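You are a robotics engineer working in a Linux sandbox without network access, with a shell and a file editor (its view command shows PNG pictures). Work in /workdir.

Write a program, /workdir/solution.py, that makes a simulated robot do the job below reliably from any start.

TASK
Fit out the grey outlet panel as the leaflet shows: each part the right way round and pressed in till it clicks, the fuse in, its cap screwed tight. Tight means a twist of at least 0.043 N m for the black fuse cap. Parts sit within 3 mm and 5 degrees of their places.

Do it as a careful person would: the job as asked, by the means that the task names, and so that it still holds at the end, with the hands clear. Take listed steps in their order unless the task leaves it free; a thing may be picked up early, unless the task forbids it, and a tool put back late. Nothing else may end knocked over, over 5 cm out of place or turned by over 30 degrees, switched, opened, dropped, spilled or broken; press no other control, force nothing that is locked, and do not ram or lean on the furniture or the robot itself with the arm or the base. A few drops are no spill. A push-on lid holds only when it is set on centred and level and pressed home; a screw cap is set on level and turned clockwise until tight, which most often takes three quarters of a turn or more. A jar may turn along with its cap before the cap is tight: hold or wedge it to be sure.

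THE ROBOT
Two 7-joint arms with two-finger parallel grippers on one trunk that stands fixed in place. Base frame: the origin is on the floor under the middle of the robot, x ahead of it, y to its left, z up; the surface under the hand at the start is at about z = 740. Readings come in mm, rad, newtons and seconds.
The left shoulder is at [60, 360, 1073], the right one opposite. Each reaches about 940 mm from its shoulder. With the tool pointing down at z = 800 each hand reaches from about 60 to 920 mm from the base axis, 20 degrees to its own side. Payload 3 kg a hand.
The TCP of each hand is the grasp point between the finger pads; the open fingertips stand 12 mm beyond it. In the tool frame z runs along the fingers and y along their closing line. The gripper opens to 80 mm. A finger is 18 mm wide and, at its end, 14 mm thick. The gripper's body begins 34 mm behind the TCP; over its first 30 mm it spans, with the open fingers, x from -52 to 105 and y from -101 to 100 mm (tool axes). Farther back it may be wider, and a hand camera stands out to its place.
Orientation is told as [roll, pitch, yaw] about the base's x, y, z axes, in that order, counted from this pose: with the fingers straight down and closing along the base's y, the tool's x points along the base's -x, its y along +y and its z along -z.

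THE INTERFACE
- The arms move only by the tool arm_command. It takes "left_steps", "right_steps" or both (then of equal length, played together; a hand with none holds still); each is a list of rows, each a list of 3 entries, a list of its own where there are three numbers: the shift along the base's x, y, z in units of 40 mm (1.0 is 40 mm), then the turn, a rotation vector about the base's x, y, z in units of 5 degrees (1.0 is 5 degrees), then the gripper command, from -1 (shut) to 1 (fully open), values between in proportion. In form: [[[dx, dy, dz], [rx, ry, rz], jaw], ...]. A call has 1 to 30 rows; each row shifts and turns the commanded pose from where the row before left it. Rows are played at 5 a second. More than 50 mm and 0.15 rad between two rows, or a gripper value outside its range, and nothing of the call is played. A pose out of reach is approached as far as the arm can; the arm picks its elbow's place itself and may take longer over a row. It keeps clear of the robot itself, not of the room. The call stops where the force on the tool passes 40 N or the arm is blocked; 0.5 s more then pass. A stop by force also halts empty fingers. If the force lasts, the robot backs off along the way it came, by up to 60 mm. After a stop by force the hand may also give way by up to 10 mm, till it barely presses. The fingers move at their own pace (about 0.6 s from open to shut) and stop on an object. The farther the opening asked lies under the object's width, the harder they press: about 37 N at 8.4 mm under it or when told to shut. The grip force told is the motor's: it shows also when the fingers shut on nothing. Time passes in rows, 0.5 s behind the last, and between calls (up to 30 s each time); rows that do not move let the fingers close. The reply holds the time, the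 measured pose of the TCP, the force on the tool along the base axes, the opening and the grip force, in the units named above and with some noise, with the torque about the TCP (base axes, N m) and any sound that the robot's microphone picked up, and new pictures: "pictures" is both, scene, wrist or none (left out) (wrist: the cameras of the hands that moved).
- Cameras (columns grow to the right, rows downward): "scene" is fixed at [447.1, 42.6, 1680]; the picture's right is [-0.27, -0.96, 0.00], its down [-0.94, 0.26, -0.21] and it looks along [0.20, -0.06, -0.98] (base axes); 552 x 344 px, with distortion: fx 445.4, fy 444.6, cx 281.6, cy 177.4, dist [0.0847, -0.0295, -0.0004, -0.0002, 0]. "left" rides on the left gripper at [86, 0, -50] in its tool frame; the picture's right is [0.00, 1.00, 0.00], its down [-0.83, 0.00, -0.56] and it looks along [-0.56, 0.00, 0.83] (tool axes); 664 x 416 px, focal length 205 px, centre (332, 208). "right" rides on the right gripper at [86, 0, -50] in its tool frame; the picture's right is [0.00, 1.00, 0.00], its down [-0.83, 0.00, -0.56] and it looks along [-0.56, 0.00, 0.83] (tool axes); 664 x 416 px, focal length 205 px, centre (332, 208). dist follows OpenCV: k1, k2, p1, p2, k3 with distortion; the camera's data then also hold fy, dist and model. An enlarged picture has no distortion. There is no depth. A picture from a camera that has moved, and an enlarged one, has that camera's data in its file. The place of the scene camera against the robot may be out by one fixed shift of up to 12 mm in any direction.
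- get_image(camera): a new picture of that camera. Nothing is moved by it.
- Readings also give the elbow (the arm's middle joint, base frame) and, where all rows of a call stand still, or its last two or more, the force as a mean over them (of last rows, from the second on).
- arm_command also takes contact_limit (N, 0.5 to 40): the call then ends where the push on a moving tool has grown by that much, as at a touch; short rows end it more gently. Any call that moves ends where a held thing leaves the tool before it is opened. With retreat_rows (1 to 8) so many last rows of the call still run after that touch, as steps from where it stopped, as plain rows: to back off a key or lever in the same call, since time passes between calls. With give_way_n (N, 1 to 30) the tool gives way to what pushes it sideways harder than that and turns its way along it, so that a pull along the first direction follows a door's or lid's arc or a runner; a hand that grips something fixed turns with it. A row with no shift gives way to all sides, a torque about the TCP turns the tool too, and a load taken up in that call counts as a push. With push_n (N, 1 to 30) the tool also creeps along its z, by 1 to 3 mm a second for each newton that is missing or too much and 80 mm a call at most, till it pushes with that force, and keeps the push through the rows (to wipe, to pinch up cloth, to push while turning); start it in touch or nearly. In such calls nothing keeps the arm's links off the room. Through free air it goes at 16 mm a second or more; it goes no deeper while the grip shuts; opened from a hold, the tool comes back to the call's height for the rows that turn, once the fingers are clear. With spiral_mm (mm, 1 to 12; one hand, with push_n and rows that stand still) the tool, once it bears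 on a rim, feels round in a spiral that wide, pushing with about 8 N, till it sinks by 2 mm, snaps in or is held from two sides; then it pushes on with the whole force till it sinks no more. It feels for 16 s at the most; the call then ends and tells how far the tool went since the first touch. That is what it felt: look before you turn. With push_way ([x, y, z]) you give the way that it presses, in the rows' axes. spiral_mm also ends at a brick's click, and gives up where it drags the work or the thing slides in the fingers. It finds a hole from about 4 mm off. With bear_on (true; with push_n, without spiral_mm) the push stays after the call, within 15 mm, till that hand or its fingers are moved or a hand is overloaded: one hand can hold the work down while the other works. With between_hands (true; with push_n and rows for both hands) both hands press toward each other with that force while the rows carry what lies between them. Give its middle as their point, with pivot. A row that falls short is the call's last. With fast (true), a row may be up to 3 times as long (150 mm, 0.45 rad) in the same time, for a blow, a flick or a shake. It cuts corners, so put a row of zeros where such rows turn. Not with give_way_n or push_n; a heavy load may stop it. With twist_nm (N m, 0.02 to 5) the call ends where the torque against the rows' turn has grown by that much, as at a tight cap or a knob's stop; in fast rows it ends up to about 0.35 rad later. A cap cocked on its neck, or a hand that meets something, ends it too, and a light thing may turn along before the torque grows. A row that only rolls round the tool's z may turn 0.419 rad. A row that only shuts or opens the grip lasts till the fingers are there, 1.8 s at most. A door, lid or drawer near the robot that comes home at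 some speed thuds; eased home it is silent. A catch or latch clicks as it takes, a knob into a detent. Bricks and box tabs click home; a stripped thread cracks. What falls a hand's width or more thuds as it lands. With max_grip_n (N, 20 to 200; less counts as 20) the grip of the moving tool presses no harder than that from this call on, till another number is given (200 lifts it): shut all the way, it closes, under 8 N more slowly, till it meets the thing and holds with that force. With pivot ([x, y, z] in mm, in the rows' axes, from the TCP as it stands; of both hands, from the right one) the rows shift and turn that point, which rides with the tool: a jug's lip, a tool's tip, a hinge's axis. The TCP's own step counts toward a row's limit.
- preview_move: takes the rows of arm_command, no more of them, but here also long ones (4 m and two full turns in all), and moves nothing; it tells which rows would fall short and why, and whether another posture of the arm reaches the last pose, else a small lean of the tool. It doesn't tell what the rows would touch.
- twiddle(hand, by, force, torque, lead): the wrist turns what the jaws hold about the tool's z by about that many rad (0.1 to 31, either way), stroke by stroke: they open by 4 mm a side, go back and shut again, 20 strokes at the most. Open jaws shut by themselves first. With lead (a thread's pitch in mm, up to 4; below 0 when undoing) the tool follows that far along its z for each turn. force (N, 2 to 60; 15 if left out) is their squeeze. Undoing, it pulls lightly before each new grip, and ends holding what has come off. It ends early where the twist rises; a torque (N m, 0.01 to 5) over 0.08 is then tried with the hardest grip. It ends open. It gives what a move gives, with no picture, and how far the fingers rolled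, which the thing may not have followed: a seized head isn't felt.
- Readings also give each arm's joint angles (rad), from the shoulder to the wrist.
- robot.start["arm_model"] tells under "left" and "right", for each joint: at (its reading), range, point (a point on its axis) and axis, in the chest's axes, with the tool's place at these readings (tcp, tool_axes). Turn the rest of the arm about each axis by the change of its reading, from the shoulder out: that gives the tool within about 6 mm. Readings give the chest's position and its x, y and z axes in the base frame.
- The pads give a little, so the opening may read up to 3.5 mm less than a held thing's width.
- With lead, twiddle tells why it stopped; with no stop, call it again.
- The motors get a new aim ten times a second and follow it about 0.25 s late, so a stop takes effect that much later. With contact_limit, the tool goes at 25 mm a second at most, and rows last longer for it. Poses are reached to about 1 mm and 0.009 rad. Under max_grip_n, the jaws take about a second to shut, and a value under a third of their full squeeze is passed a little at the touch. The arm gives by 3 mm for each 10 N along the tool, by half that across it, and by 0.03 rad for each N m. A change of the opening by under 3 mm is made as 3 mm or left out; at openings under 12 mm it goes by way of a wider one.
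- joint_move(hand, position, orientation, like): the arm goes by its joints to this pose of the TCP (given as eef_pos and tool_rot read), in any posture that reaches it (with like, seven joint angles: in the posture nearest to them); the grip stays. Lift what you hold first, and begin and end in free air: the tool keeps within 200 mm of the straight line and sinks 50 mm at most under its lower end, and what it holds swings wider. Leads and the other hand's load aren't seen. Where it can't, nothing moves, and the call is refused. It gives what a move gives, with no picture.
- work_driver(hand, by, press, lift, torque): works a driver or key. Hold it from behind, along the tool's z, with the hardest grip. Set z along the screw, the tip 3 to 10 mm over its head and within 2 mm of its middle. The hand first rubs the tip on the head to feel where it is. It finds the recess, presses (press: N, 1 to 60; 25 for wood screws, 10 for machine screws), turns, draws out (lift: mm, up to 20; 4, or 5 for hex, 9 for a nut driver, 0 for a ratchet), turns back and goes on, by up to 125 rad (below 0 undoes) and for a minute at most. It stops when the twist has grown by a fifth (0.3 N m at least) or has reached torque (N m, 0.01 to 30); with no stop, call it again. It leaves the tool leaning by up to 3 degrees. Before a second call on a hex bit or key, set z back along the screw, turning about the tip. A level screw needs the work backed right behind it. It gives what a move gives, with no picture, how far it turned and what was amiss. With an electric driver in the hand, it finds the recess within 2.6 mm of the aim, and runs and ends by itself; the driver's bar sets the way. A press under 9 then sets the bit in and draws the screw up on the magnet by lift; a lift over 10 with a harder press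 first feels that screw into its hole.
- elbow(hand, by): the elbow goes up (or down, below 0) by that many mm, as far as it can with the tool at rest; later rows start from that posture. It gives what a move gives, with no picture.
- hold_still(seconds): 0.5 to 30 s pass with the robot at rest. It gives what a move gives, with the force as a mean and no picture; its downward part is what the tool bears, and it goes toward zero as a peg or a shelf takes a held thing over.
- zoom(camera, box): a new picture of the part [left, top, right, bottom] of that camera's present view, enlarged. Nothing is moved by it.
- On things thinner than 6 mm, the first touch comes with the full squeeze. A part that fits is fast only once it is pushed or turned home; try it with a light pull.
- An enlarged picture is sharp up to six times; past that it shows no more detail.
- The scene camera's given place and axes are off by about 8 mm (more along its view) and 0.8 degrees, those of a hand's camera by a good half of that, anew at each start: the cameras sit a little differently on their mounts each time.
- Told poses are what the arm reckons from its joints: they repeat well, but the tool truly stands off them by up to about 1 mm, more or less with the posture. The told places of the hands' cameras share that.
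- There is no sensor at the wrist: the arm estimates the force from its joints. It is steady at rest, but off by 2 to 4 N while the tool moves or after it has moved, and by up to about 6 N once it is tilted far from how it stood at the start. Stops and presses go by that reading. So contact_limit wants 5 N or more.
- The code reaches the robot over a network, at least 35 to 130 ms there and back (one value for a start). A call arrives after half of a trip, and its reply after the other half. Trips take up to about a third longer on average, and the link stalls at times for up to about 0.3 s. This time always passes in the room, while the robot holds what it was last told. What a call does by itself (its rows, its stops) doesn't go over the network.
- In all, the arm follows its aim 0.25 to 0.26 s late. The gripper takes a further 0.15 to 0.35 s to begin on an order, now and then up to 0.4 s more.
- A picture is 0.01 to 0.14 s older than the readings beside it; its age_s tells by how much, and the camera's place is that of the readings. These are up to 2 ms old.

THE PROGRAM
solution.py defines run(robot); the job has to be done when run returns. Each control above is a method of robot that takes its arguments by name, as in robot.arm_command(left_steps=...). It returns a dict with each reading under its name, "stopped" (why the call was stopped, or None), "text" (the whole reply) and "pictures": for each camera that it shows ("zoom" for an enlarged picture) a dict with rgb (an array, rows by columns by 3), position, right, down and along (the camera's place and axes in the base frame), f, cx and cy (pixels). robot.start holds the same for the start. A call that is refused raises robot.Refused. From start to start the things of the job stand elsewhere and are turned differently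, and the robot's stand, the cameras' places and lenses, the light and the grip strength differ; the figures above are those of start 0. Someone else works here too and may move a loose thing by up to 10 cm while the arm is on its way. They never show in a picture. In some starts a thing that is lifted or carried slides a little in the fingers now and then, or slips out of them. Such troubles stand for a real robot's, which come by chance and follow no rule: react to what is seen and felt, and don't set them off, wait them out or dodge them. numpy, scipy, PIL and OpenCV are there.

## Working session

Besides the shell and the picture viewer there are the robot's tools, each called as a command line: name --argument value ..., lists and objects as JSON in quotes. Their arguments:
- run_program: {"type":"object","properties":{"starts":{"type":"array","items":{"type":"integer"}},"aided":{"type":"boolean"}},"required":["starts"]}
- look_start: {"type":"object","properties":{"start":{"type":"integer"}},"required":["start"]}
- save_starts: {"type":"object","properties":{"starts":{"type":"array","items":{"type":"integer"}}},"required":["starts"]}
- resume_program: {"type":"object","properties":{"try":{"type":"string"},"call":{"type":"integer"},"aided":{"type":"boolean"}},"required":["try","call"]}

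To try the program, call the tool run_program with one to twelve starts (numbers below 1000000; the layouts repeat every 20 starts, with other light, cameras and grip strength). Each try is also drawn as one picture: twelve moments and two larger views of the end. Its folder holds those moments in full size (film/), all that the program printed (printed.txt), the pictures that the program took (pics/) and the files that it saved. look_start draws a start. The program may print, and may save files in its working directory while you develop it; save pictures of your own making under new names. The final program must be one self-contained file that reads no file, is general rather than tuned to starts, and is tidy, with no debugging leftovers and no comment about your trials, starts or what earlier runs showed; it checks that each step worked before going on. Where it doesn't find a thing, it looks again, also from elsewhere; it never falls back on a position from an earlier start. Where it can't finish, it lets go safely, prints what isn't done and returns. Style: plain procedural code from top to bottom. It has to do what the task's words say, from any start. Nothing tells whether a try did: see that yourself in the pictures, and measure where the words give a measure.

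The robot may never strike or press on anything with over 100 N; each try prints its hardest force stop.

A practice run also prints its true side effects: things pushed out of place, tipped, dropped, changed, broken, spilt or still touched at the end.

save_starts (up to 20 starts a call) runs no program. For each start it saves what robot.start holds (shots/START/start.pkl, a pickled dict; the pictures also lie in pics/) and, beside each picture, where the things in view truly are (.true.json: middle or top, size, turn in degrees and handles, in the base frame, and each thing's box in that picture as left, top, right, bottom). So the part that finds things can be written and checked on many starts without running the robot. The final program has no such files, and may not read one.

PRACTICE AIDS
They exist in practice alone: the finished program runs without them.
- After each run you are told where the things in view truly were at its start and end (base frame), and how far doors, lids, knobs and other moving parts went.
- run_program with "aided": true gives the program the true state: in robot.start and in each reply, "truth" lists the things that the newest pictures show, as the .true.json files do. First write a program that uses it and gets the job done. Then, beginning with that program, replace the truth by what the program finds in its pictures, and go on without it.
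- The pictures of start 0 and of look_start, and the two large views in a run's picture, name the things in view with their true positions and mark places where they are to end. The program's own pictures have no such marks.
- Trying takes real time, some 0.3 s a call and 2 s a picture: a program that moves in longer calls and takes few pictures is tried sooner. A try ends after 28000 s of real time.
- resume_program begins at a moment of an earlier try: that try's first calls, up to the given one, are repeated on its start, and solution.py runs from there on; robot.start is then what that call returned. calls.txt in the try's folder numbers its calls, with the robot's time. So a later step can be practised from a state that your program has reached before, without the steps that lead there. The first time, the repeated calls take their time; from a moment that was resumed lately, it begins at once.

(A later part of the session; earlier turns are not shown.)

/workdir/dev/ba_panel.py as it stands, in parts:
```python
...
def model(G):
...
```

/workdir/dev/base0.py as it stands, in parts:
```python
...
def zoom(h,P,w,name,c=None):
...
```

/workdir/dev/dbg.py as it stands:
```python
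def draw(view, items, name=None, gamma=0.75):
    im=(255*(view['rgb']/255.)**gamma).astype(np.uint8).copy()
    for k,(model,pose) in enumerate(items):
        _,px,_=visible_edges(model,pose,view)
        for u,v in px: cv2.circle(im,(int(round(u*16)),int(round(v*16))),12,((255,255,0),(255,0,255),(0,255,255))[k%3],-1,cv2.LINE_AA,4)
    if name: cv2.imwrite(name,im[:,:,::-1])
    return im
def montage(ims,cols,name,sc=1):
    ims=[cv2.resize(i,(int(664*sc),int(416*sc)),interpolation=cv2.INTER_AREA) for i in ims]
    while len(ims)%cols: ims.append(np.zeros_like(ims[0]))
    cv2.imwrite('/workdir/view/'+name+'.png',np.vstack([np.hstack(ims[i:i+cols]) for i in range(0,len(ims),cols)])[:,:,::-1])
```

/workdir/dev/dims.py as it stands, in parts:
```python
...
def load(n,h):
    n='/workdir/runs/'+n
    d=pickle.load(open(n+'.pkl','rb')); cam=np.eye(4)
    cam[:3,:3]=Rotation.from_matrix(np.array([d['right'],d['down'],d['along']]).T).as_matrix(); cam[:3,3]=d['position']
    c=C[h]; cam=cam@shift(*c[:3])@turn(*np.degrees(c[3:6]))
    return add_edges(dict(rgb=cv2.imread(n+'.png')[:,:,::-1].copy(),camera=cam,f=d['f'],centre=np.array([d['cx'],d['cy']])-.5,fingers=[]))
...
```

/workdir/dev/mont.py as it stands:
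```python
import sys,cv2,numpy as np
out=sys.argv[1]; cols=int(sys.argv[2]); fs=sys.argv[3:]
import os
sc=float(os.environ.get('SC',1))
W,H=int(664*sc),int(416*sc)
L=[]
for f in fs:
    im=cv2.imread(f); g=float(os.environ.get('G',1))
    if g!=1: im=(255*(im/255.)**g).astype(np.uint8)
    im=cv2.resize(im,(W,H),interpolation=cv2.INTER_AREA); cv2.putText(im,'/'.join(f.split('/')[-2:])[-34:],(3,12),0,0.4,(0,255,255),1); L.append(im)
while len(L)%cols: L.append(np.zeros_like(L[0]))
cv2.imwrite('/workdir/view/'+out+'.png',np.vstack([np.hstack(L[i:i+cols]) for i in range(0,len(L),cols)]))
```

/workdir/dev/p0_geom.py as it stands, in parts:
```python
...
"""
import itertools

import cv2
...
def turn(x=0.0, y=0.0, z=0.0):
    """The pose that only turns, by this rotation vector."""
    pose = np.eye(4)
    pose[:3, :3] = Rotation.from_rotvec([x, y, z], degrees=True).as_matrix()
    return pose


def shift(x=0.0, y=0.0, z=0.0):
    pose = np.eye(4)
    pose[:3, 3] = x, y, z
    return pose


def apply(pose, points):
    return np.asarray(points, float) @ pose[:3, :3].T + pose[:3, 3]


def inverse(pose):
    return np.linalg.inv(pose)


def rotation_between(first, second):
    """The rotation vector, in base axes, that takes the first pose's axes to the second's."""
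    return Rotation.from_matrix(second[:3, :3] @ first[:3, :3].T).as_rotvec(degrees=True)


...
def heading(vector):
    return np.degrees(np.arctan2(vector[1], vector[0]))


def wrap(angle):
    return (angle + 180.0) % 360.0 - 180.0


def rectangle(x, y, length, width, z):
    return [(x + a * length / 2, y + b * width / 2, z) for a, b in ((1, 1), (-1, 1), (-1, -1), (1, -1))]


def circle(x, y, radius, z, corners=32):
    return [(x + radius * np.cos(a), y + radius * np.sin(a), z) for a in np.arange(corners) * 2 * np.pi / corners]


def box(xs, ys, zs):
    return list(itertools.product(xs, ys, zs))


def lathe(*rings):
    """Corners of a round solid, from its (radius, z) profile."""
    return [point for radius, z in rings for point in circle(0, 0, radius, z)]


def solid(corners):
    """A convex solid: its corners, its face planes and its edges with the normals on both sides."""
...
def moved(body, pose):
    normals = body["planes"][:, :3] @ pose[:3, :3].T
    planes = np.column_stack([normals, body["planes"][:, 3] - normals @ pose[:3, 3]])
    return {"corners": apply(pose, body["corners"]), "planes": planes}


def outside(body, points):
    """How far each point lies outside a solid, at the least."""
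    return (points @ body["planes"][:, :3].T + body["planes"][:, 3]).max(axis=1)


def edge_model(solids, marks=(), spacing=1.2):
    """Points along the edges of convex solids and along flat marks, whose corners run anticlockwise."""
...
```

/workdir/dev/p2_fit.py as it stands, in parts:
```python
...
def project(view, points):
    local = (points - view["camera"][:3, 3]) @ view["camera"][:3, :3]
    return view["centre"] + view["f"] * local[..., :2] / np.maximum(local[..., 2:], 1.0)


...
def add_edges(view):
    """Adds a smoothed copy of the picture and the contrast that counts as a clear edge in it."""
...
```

View /workdir/start0/pics/000_left.png

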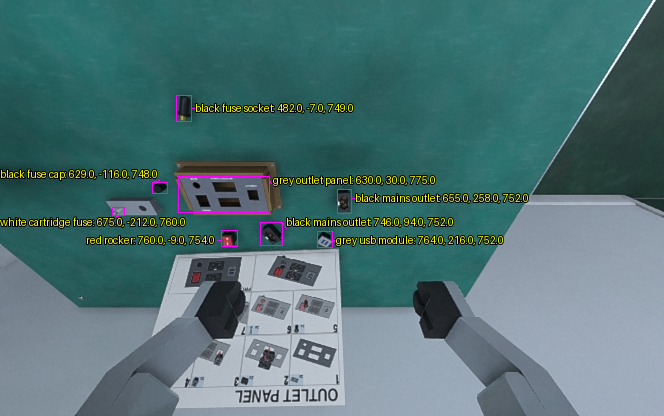

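View /workdir/start0/pics/000_scene.png

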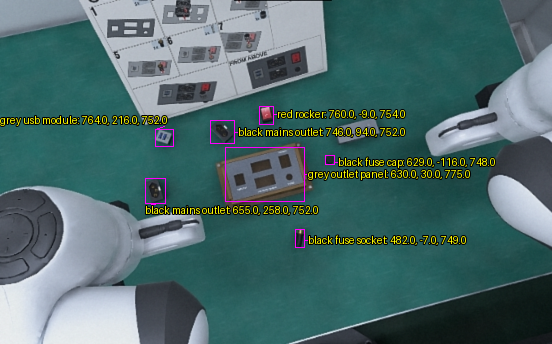

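```bash
cd /workdir; python3 - <<'E'
import json,pickle,numpy as np
for s in range(20):
    T={}
    L=[]
    for c in ('scene','left','right'):
        for t in json.load(open(f'shots/{s}/pics/000_{c}.true.json'))['things']:
            k=(t['name'],tuple(t['centre']))
            if k not in T: T[k]=t
    st=pickle.load(open(f'shots/{s}/start.pkl','rb'))
    print(s,' '.join(f"{t['name'].split()[-1][:4]}({t['centre'][0]:.0f},{t['centre'][1]:.0f},{t['yaw']:.0f})" for t in sorted(T.values(),key=lambda t:t['name'].split()[-1])), np.round(st['left_eef_pos']),np.round(st['right_eef_pos']))
print(st.keys()); print(st['arm_model']); print(st['pictures']['scene'].keys())
E
SC=0.5 python3 dev/mont.py m 4 shots/{1,2,3,4,5,6,7,8,9,10,11,12}/pics/000_right.png
```

```text
0 cap(629,-116,112) fuse(675,-212,90) modu(764,216,-34) outl(746,94,-151) outl(655,258,-176) pane(630,30,-90) rock(760,-9,-92) sock(482,-7,156) [ 513.  231. 1072.] [ 546. -293. 1039.]
1 cap(567,-241,44) fuse(675,-212,90) modu(624,164,162) outl(618,268,124) outl(821,327,-16) pane(630,30,-90) rock(537,-42,-77) sock(696,-245,-46) [ 522.  180. 1103.] [ 521. -255. 1082.]
2 cap(465,-140,-97) fuse(625,-312,90) leaf(890,-54,-97) modu(678,225,21) outl(671,82,131) outl(461,-36,-65) pane(580,-70,-90) rock(660,-43,163) sock(677,-155,147) [ 664.  146. 1084.] [ 496. -378. 1007.]
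3 cap(513,-164,11) fuse(625,-262,90) modu(674,21,151) outl(555,183,102) outl(654,349,-24) pane(580,-20,-90) rock(724,-140,2) sock(632,-343,-176) [ 542.  216. 1050.] [ 571. -328. 1073.]
4 cap(472,-337,127) fuse(625,-312,90) leaf(859,64,-83) modu(532,174,-69) outl(682,55,-56) outl(627,227,-114) pane(580,-70,-90) rock(497,111,118) sock(576,-437,-69) [ 546.  166. 1056.] [ 565. -350. 1023.]
5 cap(750,-47,-142) fuse(675,-312,90) modu(751,14,-68) outl(647,74,25) outl(847,102,126) pane(630,-70,-90) rock(580,-308,-48) sock(739,-368,22) [ 573.  103. 1009.] [ 521. -315. 1067.]
6 cap(513,-178,33) fuse(675,-212,90) modu(488,132,2) outl(677,184,-36) outl(688,314,-13) pane(630,30,-90) rock(718,1,25) sock(478,-11,-19) [ 508.  180. 1080.] [ 592. -331. 1091.]
7 cap(646,-106,68) fuse(675,-212,90) leaf(926,-7,-79) modu(732,47,-56) outl(747,157,-123) outl(680,294,13) pane(630,30,-90) rock(595,-342,142) sock(459,-200,-132) [ 622.  181. 1093.] [ 477. -217. 1061.]
8 cap(505,-104,-87) fuse(675,-212,90) modu(724,-24,49) outl(769,242,14) outl(649,259,-148) pane(630,30,-90) rock(841,-258,24) sock(753,139,111) [ 512.  161. 1010.] [ 509. -259. 1013.]
9 cap(547,-202,-163) fuse(675,-262,90) leaf(900,-110,-81) modu(726,-95,-17) outl(708,246,-46) outl(814,187,76) pane(630,-20,-90) rock(539,36,-147) sock(719,-194,-27) [ 562.  152. 1026.] [ 601. -248. 1022.]
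10 cap(428,-254,-136) fuse(625,-262,90) modu(452,25,113) outl(700,90,101) outl(717,159,-61) pane(580,-20,-90) rock(454,-109,122) sock(522,-257,-152) [ 628.  200. 1078.] [ 488. -341. 1031.]
11 cap(561,-198,-52) fuse(675,-312,90) modu(671,120,-143) outl(597,130,171) outl(670,214,-86) pane(630,-70,-90) rock(538,-56,65) sock(603,-279,-163) [ 588.  199. 1059.] [ 541. -302. 1070.]
12 cap(546,-273,26) modu(730,131,67) outl(667,162,-90) outl(568,226,-151) pane(630,-70,-90) rock(494,-94,22) sock(628,81,67) [ 407.   61. 1084.] [ 543. -338. 1024.]
13 cap(555,-131,41) fuse(675,-212,90) leaf(896,49,-86) modu(521,250,-96) outl(641,186,-49) outl(654,257,-109) pane(630,30,-90) rock(704,16,176) sock(483,-212,125) [ 551.  222. 1044.] [ 500. -190. 1017.]
14 cap(570,-251,-93) modu(665,282,-7) outl(699,148,-96) outl(582,205,-164) pane(580,-20,-90) rock(409,-291,33) sock(720,-92,-45) [ 406.   60. 1052.] [ 495. -358. 1037.]
15 cap(474,-96,12) fuse(625,-212,90) leaf(882,10,-83) modu(667,276,34) outl(614,192,-154) outl(730,323,85) pane(580,30,-90) rock(498,-143,140) sock(447,-40,-102) [ 557.  213. 1037.] [ 466. -223. 1036.]
16 cap(501,-54,165) fuse(675,-212,90) modu(770,56,155) outl(638,240,-22) outl(750,369,163) pane(630,30,-90) rock(516,112,15) sock(544,50,17) [ 469.  264. 1059.] [ 597. -180. 1073.]
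17 cap(617,-112,116) fuse(675,-212,90) modu(543,90,172) outl(762,150,-74) outl(543,146,14) pane(630,30,-90) rock(554,-313,139) sock(771,79,125) [ 605.  176. 1108.] [ 554. -394. 1102.]
18 cap(510,-68,104) fuse(725,-262,90) modu(576,-67,122) outl(751,124,3) outl(801,217,150) pane(680,-20,-90) rock(579,-197,-19) sock(679,-347,-13) [ 494.  170. 1040.] [ 538. -336. 1110.]
19 cap(561,-96,-52) fuse(675,-212,90) leaf(897,-18,-92) modu(631,302,71) outl(774,311,175) outl(566,394,16) pane(630,30,-90) rock(725,-265,-58) sock(504,-63,42) [ 586.  223. 1061.] [ 629. -269. 1007.]
dict_keys(['stopped', 'text', 'time_s', 'left_eef_pos', 'left_tool_rot', 'left_wrist_force', 'left_torque', 'left_opening', 'left_grip_force', 'left_joint angles', 'left_elbow', 'right_eef_pos', 'right_tool_rot', 'right_wrist_force', 'right_torque', 'right_opening', 'right_grip_force', 'right_joint angles', 'right_elbow', 'chest position', 'chest axes', 'pictures', 'arm_model'])
{'left': {'at': [0.16476, -0.00244, 0.09023, 2.09806, 0.0, 1.04615, 0.25587], 'range': [[-2.86234, 2.86234], [-1.72788, 1.72788], [-2.86234, 2.86234], [0.10472, 3.03687], [-2.86234, 2.86234], [-0.57596, 3.12414], [-3.64774, 2.07694]], 'point': [[60.0, 360.0, 0.0], [60.0, 360.0, 0.0], [59.2, 360.1, 316.0], [139.1, 339.3, 316.2], [500.6, 245.1, 195.2], [500.6, 245.1, 195.2], [585.8, 222.9, 88.2]], 'axis': [[0.0, 0.0, -1.0], [0.1641, 0.9864, 0.0], [0.0024, -0.0004, -1.0], [0.2523, 0.9677, 0.0002], [-0.8375, 0.2182, 0.501], [0.2522, 0.9677, 0.0002], [0.0001, -0.0002, 1.0]], 'slides': [False, False, False, False, False, False, False], 'tcp': [585.8, 222.9, -11.8], 'tool_axes': [[-1.0, -0.0008, 0.0001], [-0.0008, 1.0, 0.0002], [-0.0001, 0.0002, -1.0]]}, 'right': {'at': [0.10821, 0.15027, 0.05114, 2.04884, -0.011, 0.94108, 0.16441], 'range': [[-2.86234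, 2.86234], [-1.72788, 1.72788], [-2.86234, 2.86234], [0.10472, 3.03687], [-2.86234, 2.86234], [-0.57596, 3.12414], [-3.64774, 2.07694]], 'point': [[60.0, -360.0, 0.0], [60.0, -360.0, 0.0], [107.0, -354.9, 312.4], [187.6, -341.9, 300.1], [542.1, -284.0, 141.2], [542.1, -284.0, 141.2], [629.1, -269.6, 34.4]], 'axis': [[0.0, 0.0, 1.0], [-0.1079, 0.9942, 0.0], [0.1489, 0.0162, 0.9887], [-0.158, 0.9874, 0.0076], [0.7983, 0.1323, -0.5876], [-0.1644, 0.9864, -0.0013], [0.0019, -0.001, -1.0]], 'slides': [False, False, False, False, False, False, False], 'tcp': [629.2, -269.7, -65.6], 'tool_axes': [[-1.0, -0.0008, -0.0019], [-0.0008, 1.0, -0.001], [0.0019, -0.001, -1.0]]}}
dict_keys(['position', 'right', 'down', 'along', 'f', 'cx', 'cy', 'fy', 'dist', 'model', 'age_s', 'rgb'])
```

View /workdir/view/m.png

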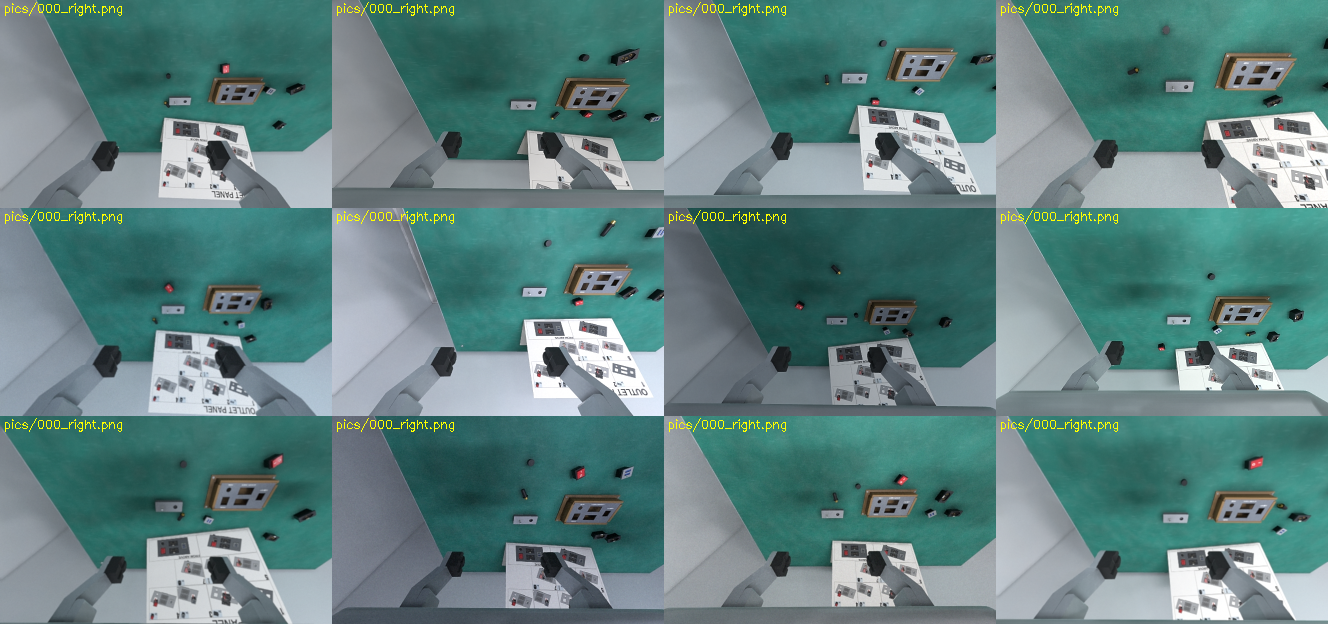

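```bash
cd /workdir; ls runs/008_start0/*.png; SC=0.6 G=0.8 python3 dev/mont.py m 3 runs/004_start0/{block1,block2,cap1,cap2,Lp1,usb2,rocker2,mains2,socket2}.png
```

```text
runs/008_start0/a0.png
runs/008_start0/a1.png
runs/008_start0/a2.png
runs/008_start0/a3.png
runs/008_start0/a4.png
runs/008_start0/a5.png
runs/008_start0/a6.png
runs/008_start0/a7.png
runs/008_start0/a8.png
runs/008_start0/film.png
```

View /workdir/view/m.png

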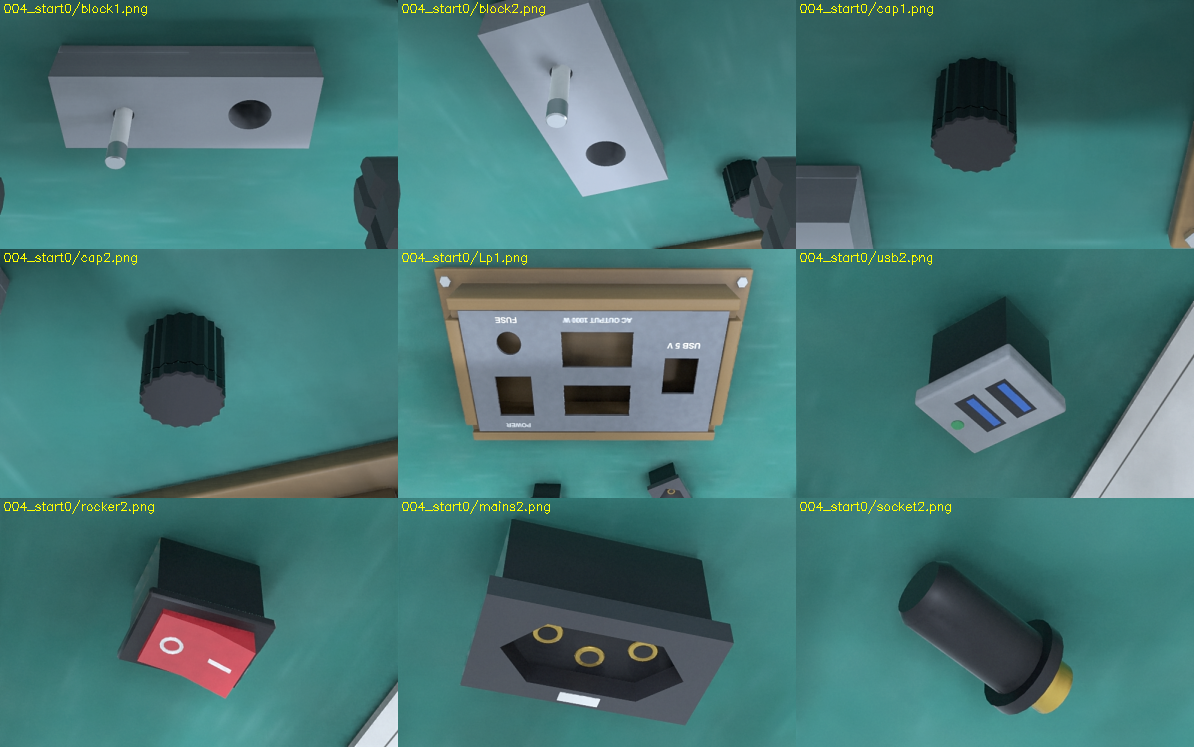

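```bash
cd /workdir; cat > dev/p1_models.py <<'E'


def rest_poses(model, is_round):
    """The poses in which a model can lie on the level z = 0, with its middle over the origin."""
    hull, poses = solid(model["corners"]), {}
    for plane in hull["planes"]:
        normal = plane[:3] / np.linalg.norm(plane[:3])
        height = -(normal @ model["middle"] + plane[3])
        if outside(hull, model["middle"][None] + normal * height)[0] < 1e-3:
            pose = np.eye(4)
            pose[:3, :3] = Rotation.align_vectors([[0, 0, -1]], [normal])[0].as_matrix()
            key = tuple(normal[2 * is_round:].round(2) + 0.0)
            poses[key] = shift(z=height) @ pose @ shift(*-model["middle"])
    return list(poses.values())


# ---------------------------------------------------------------- the things and the robot

# A part's frame lies on the face that ends up against the panel, with the panel's axes.
MAINS, USB, ROCKER, SOCKET, FUSE, CAP = "mains outlet", "USB module", "rocker", "fuse socket", "fuse", "fuse cap"
BLOCK = "fuse block"
ROUND = (SOCKET, FUSE, CAP)


def on_rocker(points):
    return [(x, y, np.interp(x, (-11.5, 0, 11.5), (4.35, 5.4, 9.0))) for x, y, _ in points]


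SHAPES = {
    MAINS: ([box((-13, 13), (-23, 23), (0, 4.5)), box((-10.8, 10.8), (-20.45, 20.45), (-19.2, 0))],
            [rectangle(10.75, 0, 2.6, 8.2, 4.5),
             [(x, y, 4.5) for x, y in ((8.43, 10.95), (0, 17.9), (-8.43, 10.95),
                                       (-8.43, -10.95), (0, -17.9), (8.43, -10.95))]]),
    USB: ([box((-13.8, 13.8), (-11.8, 11.8), (-0.2, 3.5)), box((-11.72, 11.72), (-9.75, 9.75), (-20, 0))],
          [rectangle(5.9, 0, 5.77, 13.07, 4), rectangle(6.88, 0, 2.04, 11.04, 4),
           rectangle(-3.0, 0, 5.77, 13.07, 4), rectangle(-2.02, 0, 2.04, 11.04, 4), circle(-9.93, 0, 1.7, 4.2, 10)]),
    ROCKER: ([box((-15.85, 15.85), (-12.4, 12.4), (0.1, 2.9)), box((-13.75, 13.75), (-10.8, 10.8), (-20, 0)),
              rectangle(-5.75, 0, 11.5, 18.1, 2.9) + on_rocker(rectangle(-5.75, 0, 11.5, 18.1, 0)),
              rectangle(5.75, 0, 11.5, 18.1, 2.9) + on_rocker(rectangle(5.75, 0, 11.5, 18.1, 0))],
             [on_rocker(rectangle(6.21, 0, 5.64, 1.21, 0)), on_rocker(circle(-5.95, 0, 2.89, 0, 14))]),
    SOCKET: ([lathe((9.35, 0), (9.35, 3)), lathe((5.36, 3), (5.36, 10)), lathe((6.73, 0), (6.73, -23.8), (5.48, -26))],
             [circle(0, 0, 3.51, 10, 16)]),
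    FUSE: ([lathe((3.1, 0), (3.1, 32))], []),
    CAP: ([lathe((8.8, 0), (8.8, 16.8))], [circle(0, 0, 5.5, 0, 20)[::-1]]),
    BLOCK: ([box((-18, 18), (-45, 45), (0, 16))], [circle(0, 22, 7.5, 16), circle(0, -22, 3.75, 16, 16)]),
}
MODELS = {kind: edge_model(*shape) for kind, shape in SHAPES.items()}
RESTS = {kind: rest_poses(model, kind in ROUND) for kind, model in MODELS.items()}

# A light and a dark spot that change places when the part is the wrong way round.
KEYS = {MAINS: [(10.75, 0, 4.5), (-10.75, 0, 4.5)], USB: [(1.45, 0, 4), (-1.45, 0, 4)],
        ROCKER: on_rocker([(6.2, 0, 0), (-6.0, 0, 0)])}

# The panel's frame lies on its top face. Its cut-outs are listed in the leaflet's order.
CUTOUTS = [(MAINS, 17, 2.15, 21.8, 41.1), (MAINS, -17, 2.15, 21.8, 41.1), (USB, 0, 52, 23.8, 19.85),
           (ROCKER, 13.95, -48.75, 27.8, 21.8), (SOCKET, -20.95, -48.7, 13.9, 13.9)]
PANEL_PLATE = box((-40, 40), (-75, 75), (-2, 0))
PANEL_HEIGHT = 36.0
JIG = [box((-46.5, 46.5), (-82.5, 82.5), (-36, 1)), box((-55, 55), (-96, 96), (-36, -28))]
LEAFLET = [(x, y, z) for y in (-210, 210) for x, z in ((0, 0), (193, 265), (193, 0))]
TABLE_Z = 740.0

HANDS = ("left", "right")
SIDE = {"left": 1, "right": -1}
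DOWN = turn(y=180)
TIP = 12.0
HAND_BODY = [box((-17, 17), (-101, 101), (-34, -35)) + box((-32, 32), (-101, 101), (-55, -100)),
             box((-52, -30), (-20, 20), (-47, -100)), box((30, 110), (-20, 20), (-41, -100)),
             lathe((50, -100), (50, -260))]


def fingers(opening):
    return [box((-9, 9), (side * opening / 2, side * (opening / 2 + 14)), (TIP, -8))
            + box((-10.5, 10.5), (side * opening / 2, side * (opening / 2 + 27)), (-36,)) for side in (1, -1)]


def panel_model(fitted):
    """The panel's edge model with so many of its cut-outs filled."""
    solids, marks = [PANEL_PLATE], []
    for number, (kind, x, y, length, width) in enumerate(CUTOUTS):
        if number < fitted:
            solids += [apply(shift(x, y), corners) for corners in SHAPES[kind][0]]
            marks += [apply(shift(x, y), corners) for corners in SHAPES[kind][1]]
        else:
            marks.append(circle(x, y, length / 2, 0) if kind in ROUND else rectangle(x, y, length, width, 0))
    return edge_model(solids, marks)
E
cat > dev/p3_robot.py <<'E'


# ---------------------------------------------------------------- moving the hands

class Trouble(Exception):
    """A step did not go as planned."""


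def tool_pose(job, hand):
    pose = shift(*job.now[f"{hand}_eef_pos"])
    pose[:3, :3] = Rotation.from_euler("xyz", job.now[f"{hand}_tool_rot"]).as_matrix()
    return pose @ DOWN


def opening(job, hand):
    return job.now[f"{hand}_opening"]


def note_reply(job, reply):
    job.now = reply
    job.clicks += sum(line.startswith("heard") and ("snap" in line or "click" in line)
                      for line in reply["text"].splitlines())
    return reply["stopped"]


def play(job, hand, steps, **options):
    """Plays (shift, turn) steps in mm and degrees; returns why they were stopped, if they were."""
    jaw = job.jaws[hand] / 40 - 1
    rows = [[[float(v) / 40 for v in move], [float(v) / 5 for v in spin], jaw] for move, spin in steps]
    for first in range(0, len(rows), 30):
        stopped = note_reply(job, job.robot.arm_command(**{f"{hand}_steps": rows[first:first + 30]}, **options))
        if stopped:
            return stopped
    return None


def still(count):
    return [((0, 0, 0), (0, 0, 0))] * count


def set_jaws(job, hand, width, **options):
    job.jaws[hand] = float(np.clip(width, 0, 80))
    play(job, hand, still(4), **options)


def wrist_yaw(job, hand, pose):
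    """The tool's yaw, counted through the range of the wrist, and how far that is from mid-range."""
    _, _, z, w = Rotation.from_matrix((pose @ DOWN)[:3, :3]).as_quat()
    middle = heading(pose[:3, 3] - job.shoulders[hand]) - 45 * SIDE[hand]
    twist = wrap(2 * np.degrees(np.arctan2(z, w)) - middle)
    return middle + twist, twist


def spare_reach(job, hand, pose):
    """How much is left of the arm's reach in mm, or of the wrist's turn in degrees, whichever is less."""
    wrist = apply(inverse(pose), job.shoulders[hand]) + (0, 0, 207)
    stretch = np.hypot(np.hypot(wrist[0], wrist[1]) - 88, wrist[2])
    return min(705 - stretch, stretch - 250, 155 - abs(wrist_yaw(job, hand, pose)[1]))


def path(job, hand, start, goal, pace):
    """Poses from start to goal, at most pace mm apart, turning the way that the wrist can go."""
    first, last = wrist_yaw(job, hand, start)[0], wrist_yaw(job, hand, goal)[0]
    lean = rotation_between(turn(z=-first) @ start, turn(z=-last) @ goal)
    way = goal[:3, 3] - start[:3, 3]
    count = 1 + int(max(np.linalg.norm(way) / pace, (abs(last - first) + np.linalg.norm(lean)) / 7.5))
    poses = []
    for share in np.linspace(0, 1, count + 1):
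        pose = turn(z=first + share * (last - first)) @ turn(*(share * lean)) @ turn(z=-first) @ start
        pose[:3, 3] = start[:3, 3] + share * way
        poses.append(pose)
    return poses


def steps_through(job, hand, goals, pace):
    steps, start = [], tool_pose(job, hand)
    for goal in goals:
        poses = path(job, hand, start, goal, pace)
        steps += [(b[:3, 3] - a[:3, 3], rotation_between(a, b)) for a, b in zip(poses, poses[1:])]
        start = goal
    return steps


def miss(job, hand, goal):
    """How far the tool is from a pose, with one degree counting as a millimetre."""
    now = tool_pose(job, hand)
    return max(np.linalg.norm(goal[:3, 3] - now[:3, 3]), np.linalg.norm(rotation_between(now, goal)))


def move(job, hand, *goals, within=2.5, pace=40.0):
    """Moves through free air along straight lines and trims the last pose."""
    for _ in range(4):
        stopped = play(job, hand, steps_through(job, hand, goals, pace) + still(1))
        if stopped:
            raise Trouble(f"the {hand} hand was stopped: {stopped}")
        goals = goals[-1:]
        if miss(job, hand, goals[0]) < within:
            return
    if miss(job, hand, goals[0]) > 3:
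        raise Trouble(f"the {hand} hand cannot get to {goals[0][:3, 3].round()}")


def creep(job, hand, goal, pace=2.5):
    """Moves slowly till the pose is reached or something is touched; returns the distance left."""
    play(job, hand, steps_through(job, hand, [goal], pace) + still(1), contact_limit=7)
    return np.linalg.norm(goal[:3, 3] - tool_pose(job, hand)[:3, 3])


def thing(kind, pose):
    return {"kind": kind, "pose": pose, "solid": moved(HULLS[kind], pose)}


def fixtures(job):
    """The solids of the jig, of the parts fitted so far and of the leaflet."""
    bodies = [moved(solid(corners), job.panel) for corners in JIG]
    bodies += [part["solid"] for part in job.fitted]
    return bodies + ([job.leaflet] if job.leaflet else [])


def obstacles(job, but=None):
    return fixtures(job) + [other["solid"] for other in job.loose if other is not but]


@functools.cache
def hand_shape(width):
    return edge_model(fingers(width) + HAND_BODY, spacing=5.0)


def clearance(pose, width, bodies, load=np.empty((0, 3))):
    """The least gap between these solids and a hand at this pose, with its load's points (tool frame)."""
    shape = hand_shape(round(width))
    points = apply(pose, np.vstack([shape["points"], shape["corners"], load]))
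    corners = apply(inverse(pose), np.vstack([body["corners"] for body in bodies]))
    return min(min(outside(body, points).min() for body in bodies),
               min(outside(body, corners).min() for body in shape["solids"]))


def at_height(pose, z):
    return shift(z=max(0.0, z - pose[2, 3])) @ pose


def travel(job, hand, goal, within=2.5):
    """Takes a hand to a pose: up as far as the things in between need, across, and down."""
    start, held = tool_pose(job, hand), job.held[hand]
    load = apply(held["pose"], MODELS[held["kind"]]["points"][::5]) if held else np.empty((0, 3))
    width, bodies = max(opening(job, hand), job.jaws[hand]), obstacles(job)
    for z in np.arange(min(start[2, 3], goal[2, 3]), 1120, 8.0):
        across = path(job, hand, at_height(start, z), at_height(goal, z), 15.0)
        if all(clearance(pose, width, bodies, load) > 9 for pose in across):
            break
    move(job, hand, across[0], across[-1], goal, within=within, pace=25.0 if held else 40.0)


def park(job, hand):
    goal = shift(380, 420 * SIDE[hand], job.table + 290) @ DOWN
    if miss(job, hand, goal) > 10:
        travel(job, hand, goal, within=10)


def other_hand(hand):
    return HANDS[hand == "left"]


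# ---------------------------------------------------------------- taking pictures

def told_camera(picture):
    pose = shift(*picture["position"])
    axes = np.column_stack([picture["right"], picture["down"], picture["along"]])
    pose[:3, :3] = Rotation.from_matrix(axes).as_matrix()
    return pose


def make_view(job, hand, picture):
    tool = told_camera(picture) @ inverse(job.told_mounts[hand])
    in_sight = [moved(solid(corners), tool) for corners in fingers(opening(job, hand))]
    return add_edges({"hand": hand, "tool": tool, "camera": tool @ job.mounts[hand], "fingers": in_sight,
                      "rgb": np.asarray(picture["rgb"]), "f": picture["f"],
                      "centre": np.array([picture["cx"], picture["cy"]]) - 0.5})


def wide_view(job, hand):
    return make_view(job, hand, job.robot.get_image(camera=hand)["pictures"][hand])


def close_view(job, hand, points, margin):
    """An enlarged view of these points, with a margin in mm round them."""
    lens = job.lenses[hand]
    view = {"camera": tool_pose(job, hand) @ job.mounts[hand], "f": lens["f"], "centre": lens["size"] / 2}
    pixels = project(view, np.vstack([points + step for step in margin * np.vstack([np.eye(3), -np.eye(3)])]))
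    low, high = pixels.min(axis=0), pixels.max(axis=0)
    size = lens["size"] * np.clip(((high - low) / lens["size"]).max(), 1 / 6, 0.95)
    corner = np.clip((low + high - size) / 2, 0, lens["size"] - size)
    reply = job.robot.zoom(camera=hand, box=[int(v) for v in (*corner, *(corner + size))])
    return make_view(job, hand, reply["pictures"]["zoom"])
E
python3 - <<'E'
import re
s=open('/workdir/dev/p0_geom.py').read()
s=s.replace("import itertools\n","import functools\nimport itertools\nfrom types import SimpleNamespace\n")
open('/workdir/dev/p0_geom.py','w').write(s)
s=open('/workdir/dev/p1_models.py').read()
s=s.replace('RESTS = {kind','HULLS = {kind: solid(model["corners"]) for kind, model in MODELS.items()}\nRESTS = {kind')
open('/workdir/dev/p1_models.py','w').write(s)
E
cat > dev/lib.py <<'E'
import os,sys,pickle,glob,time
for f in sorted(glob.glob('/workdir/dev/p[0-9]_*.py'))+['/workdir/dev/dbg.py']: exec(compile(open(f).read(),f,'exec'))
np.set_printoptions(precision=2,suppress=True,linewidth=200)
E
python3 - <<'E'
import time;t=time.time()
exec(open('/workdir/dev/lib.py').read())
print(time.time()-t)
for k,r in RESTS.items(): print(k,len(MODELS[k]['points']),[ (np.round(p[2,:3],2).tolist()) for p in r])
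# mat mask test
ims=[]
def mat_mask(rgb,kernel):
    s=cv2.GaussianBlur(rgb.astype(np.float32),(0,0),1.0)
    green=s[...,1]-np.maximum(s[...,0],0.7*s[...,2])*0 - s[...,0]
    return s,green
for n in ['shots/7/pics/000_right','shots/6/pics/000_right','shots/10/pics/000_right','runs/004_start0/cap2','runs/004_start0/mains2','runs/004_start0/usb2']:
    rgb=cv2.imread(n+'.png')[:,:,::-1]
    s,g=mat_mask(rgb,0)
    ims.append(rgb); ims.append(cv2.applyColorMap(np.clip(g/np.percentile(g,90)*200,0,255).astype(np.uint8),cv2.COLORMAP_TURBO)[:,:,::-1])
    ims.append(cv2.applyColorMap(np.clip(g/(s[...,0]+s[...,1]+20)*400,0,255).astype(np.uint8),cv2.COLORMAP_TURBO)[:,:,::-1])
montage(ims,3,'m',.5)
E
```

```text
0.44461655616760254
mains outlet 618 [[0.99, 0.0, 0.11], [0.0, 0.99, 0.13], [0.0, 0.0, 1.0], [-0.0, 0.0, -1.0], [0.0, -0.99, 0.13], [-0.99, 0.0, 0.11]]
USB module 514 [[0.99, 0.0, 0.1], [0.0, 0.99, 0.1], [0.0, 0.0, 1.0], [-0.0, 0.0, -1.0], [0.0, -0.99, 0.1], [-0.99, 0.0, 0.1]]
rocker 674 [[0.99, 0.0, 0.1], [0.2, 0.0, -0.98], [0.0, 1.0, 0.08], [0.0, 0.0, 1.0], [0.0, -1.0, 0.08], [-0.81, 0.0, -0.58], [-0.99, 0.0, 0.1]]
fuse socket 1264 [[-0.99, -0.1, 0.11], [0.0, 0.0, 1.0], [-0.0, 0.0, -1.0]]
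fuse 928 [[-1.0, -0.1, 0.0], [0.0, 0.0, 1.0], [-0.0, 0.0, -1.0]]
fuse cap 532 [[-1.0, -0.1, 0.0], [0.0, 0.0, 1.0], [-0.0, 0.0, -1.0]]
fuse block 520 [[1.0, 0.0, 0.0], [0.0, 1.0, 0.0], [0.0, 0.0, 1.0], [-0.0, 0.0, -1.0], [0.0, -1.0, 0.0], [-1.0, 0.0, 0.0]]
```

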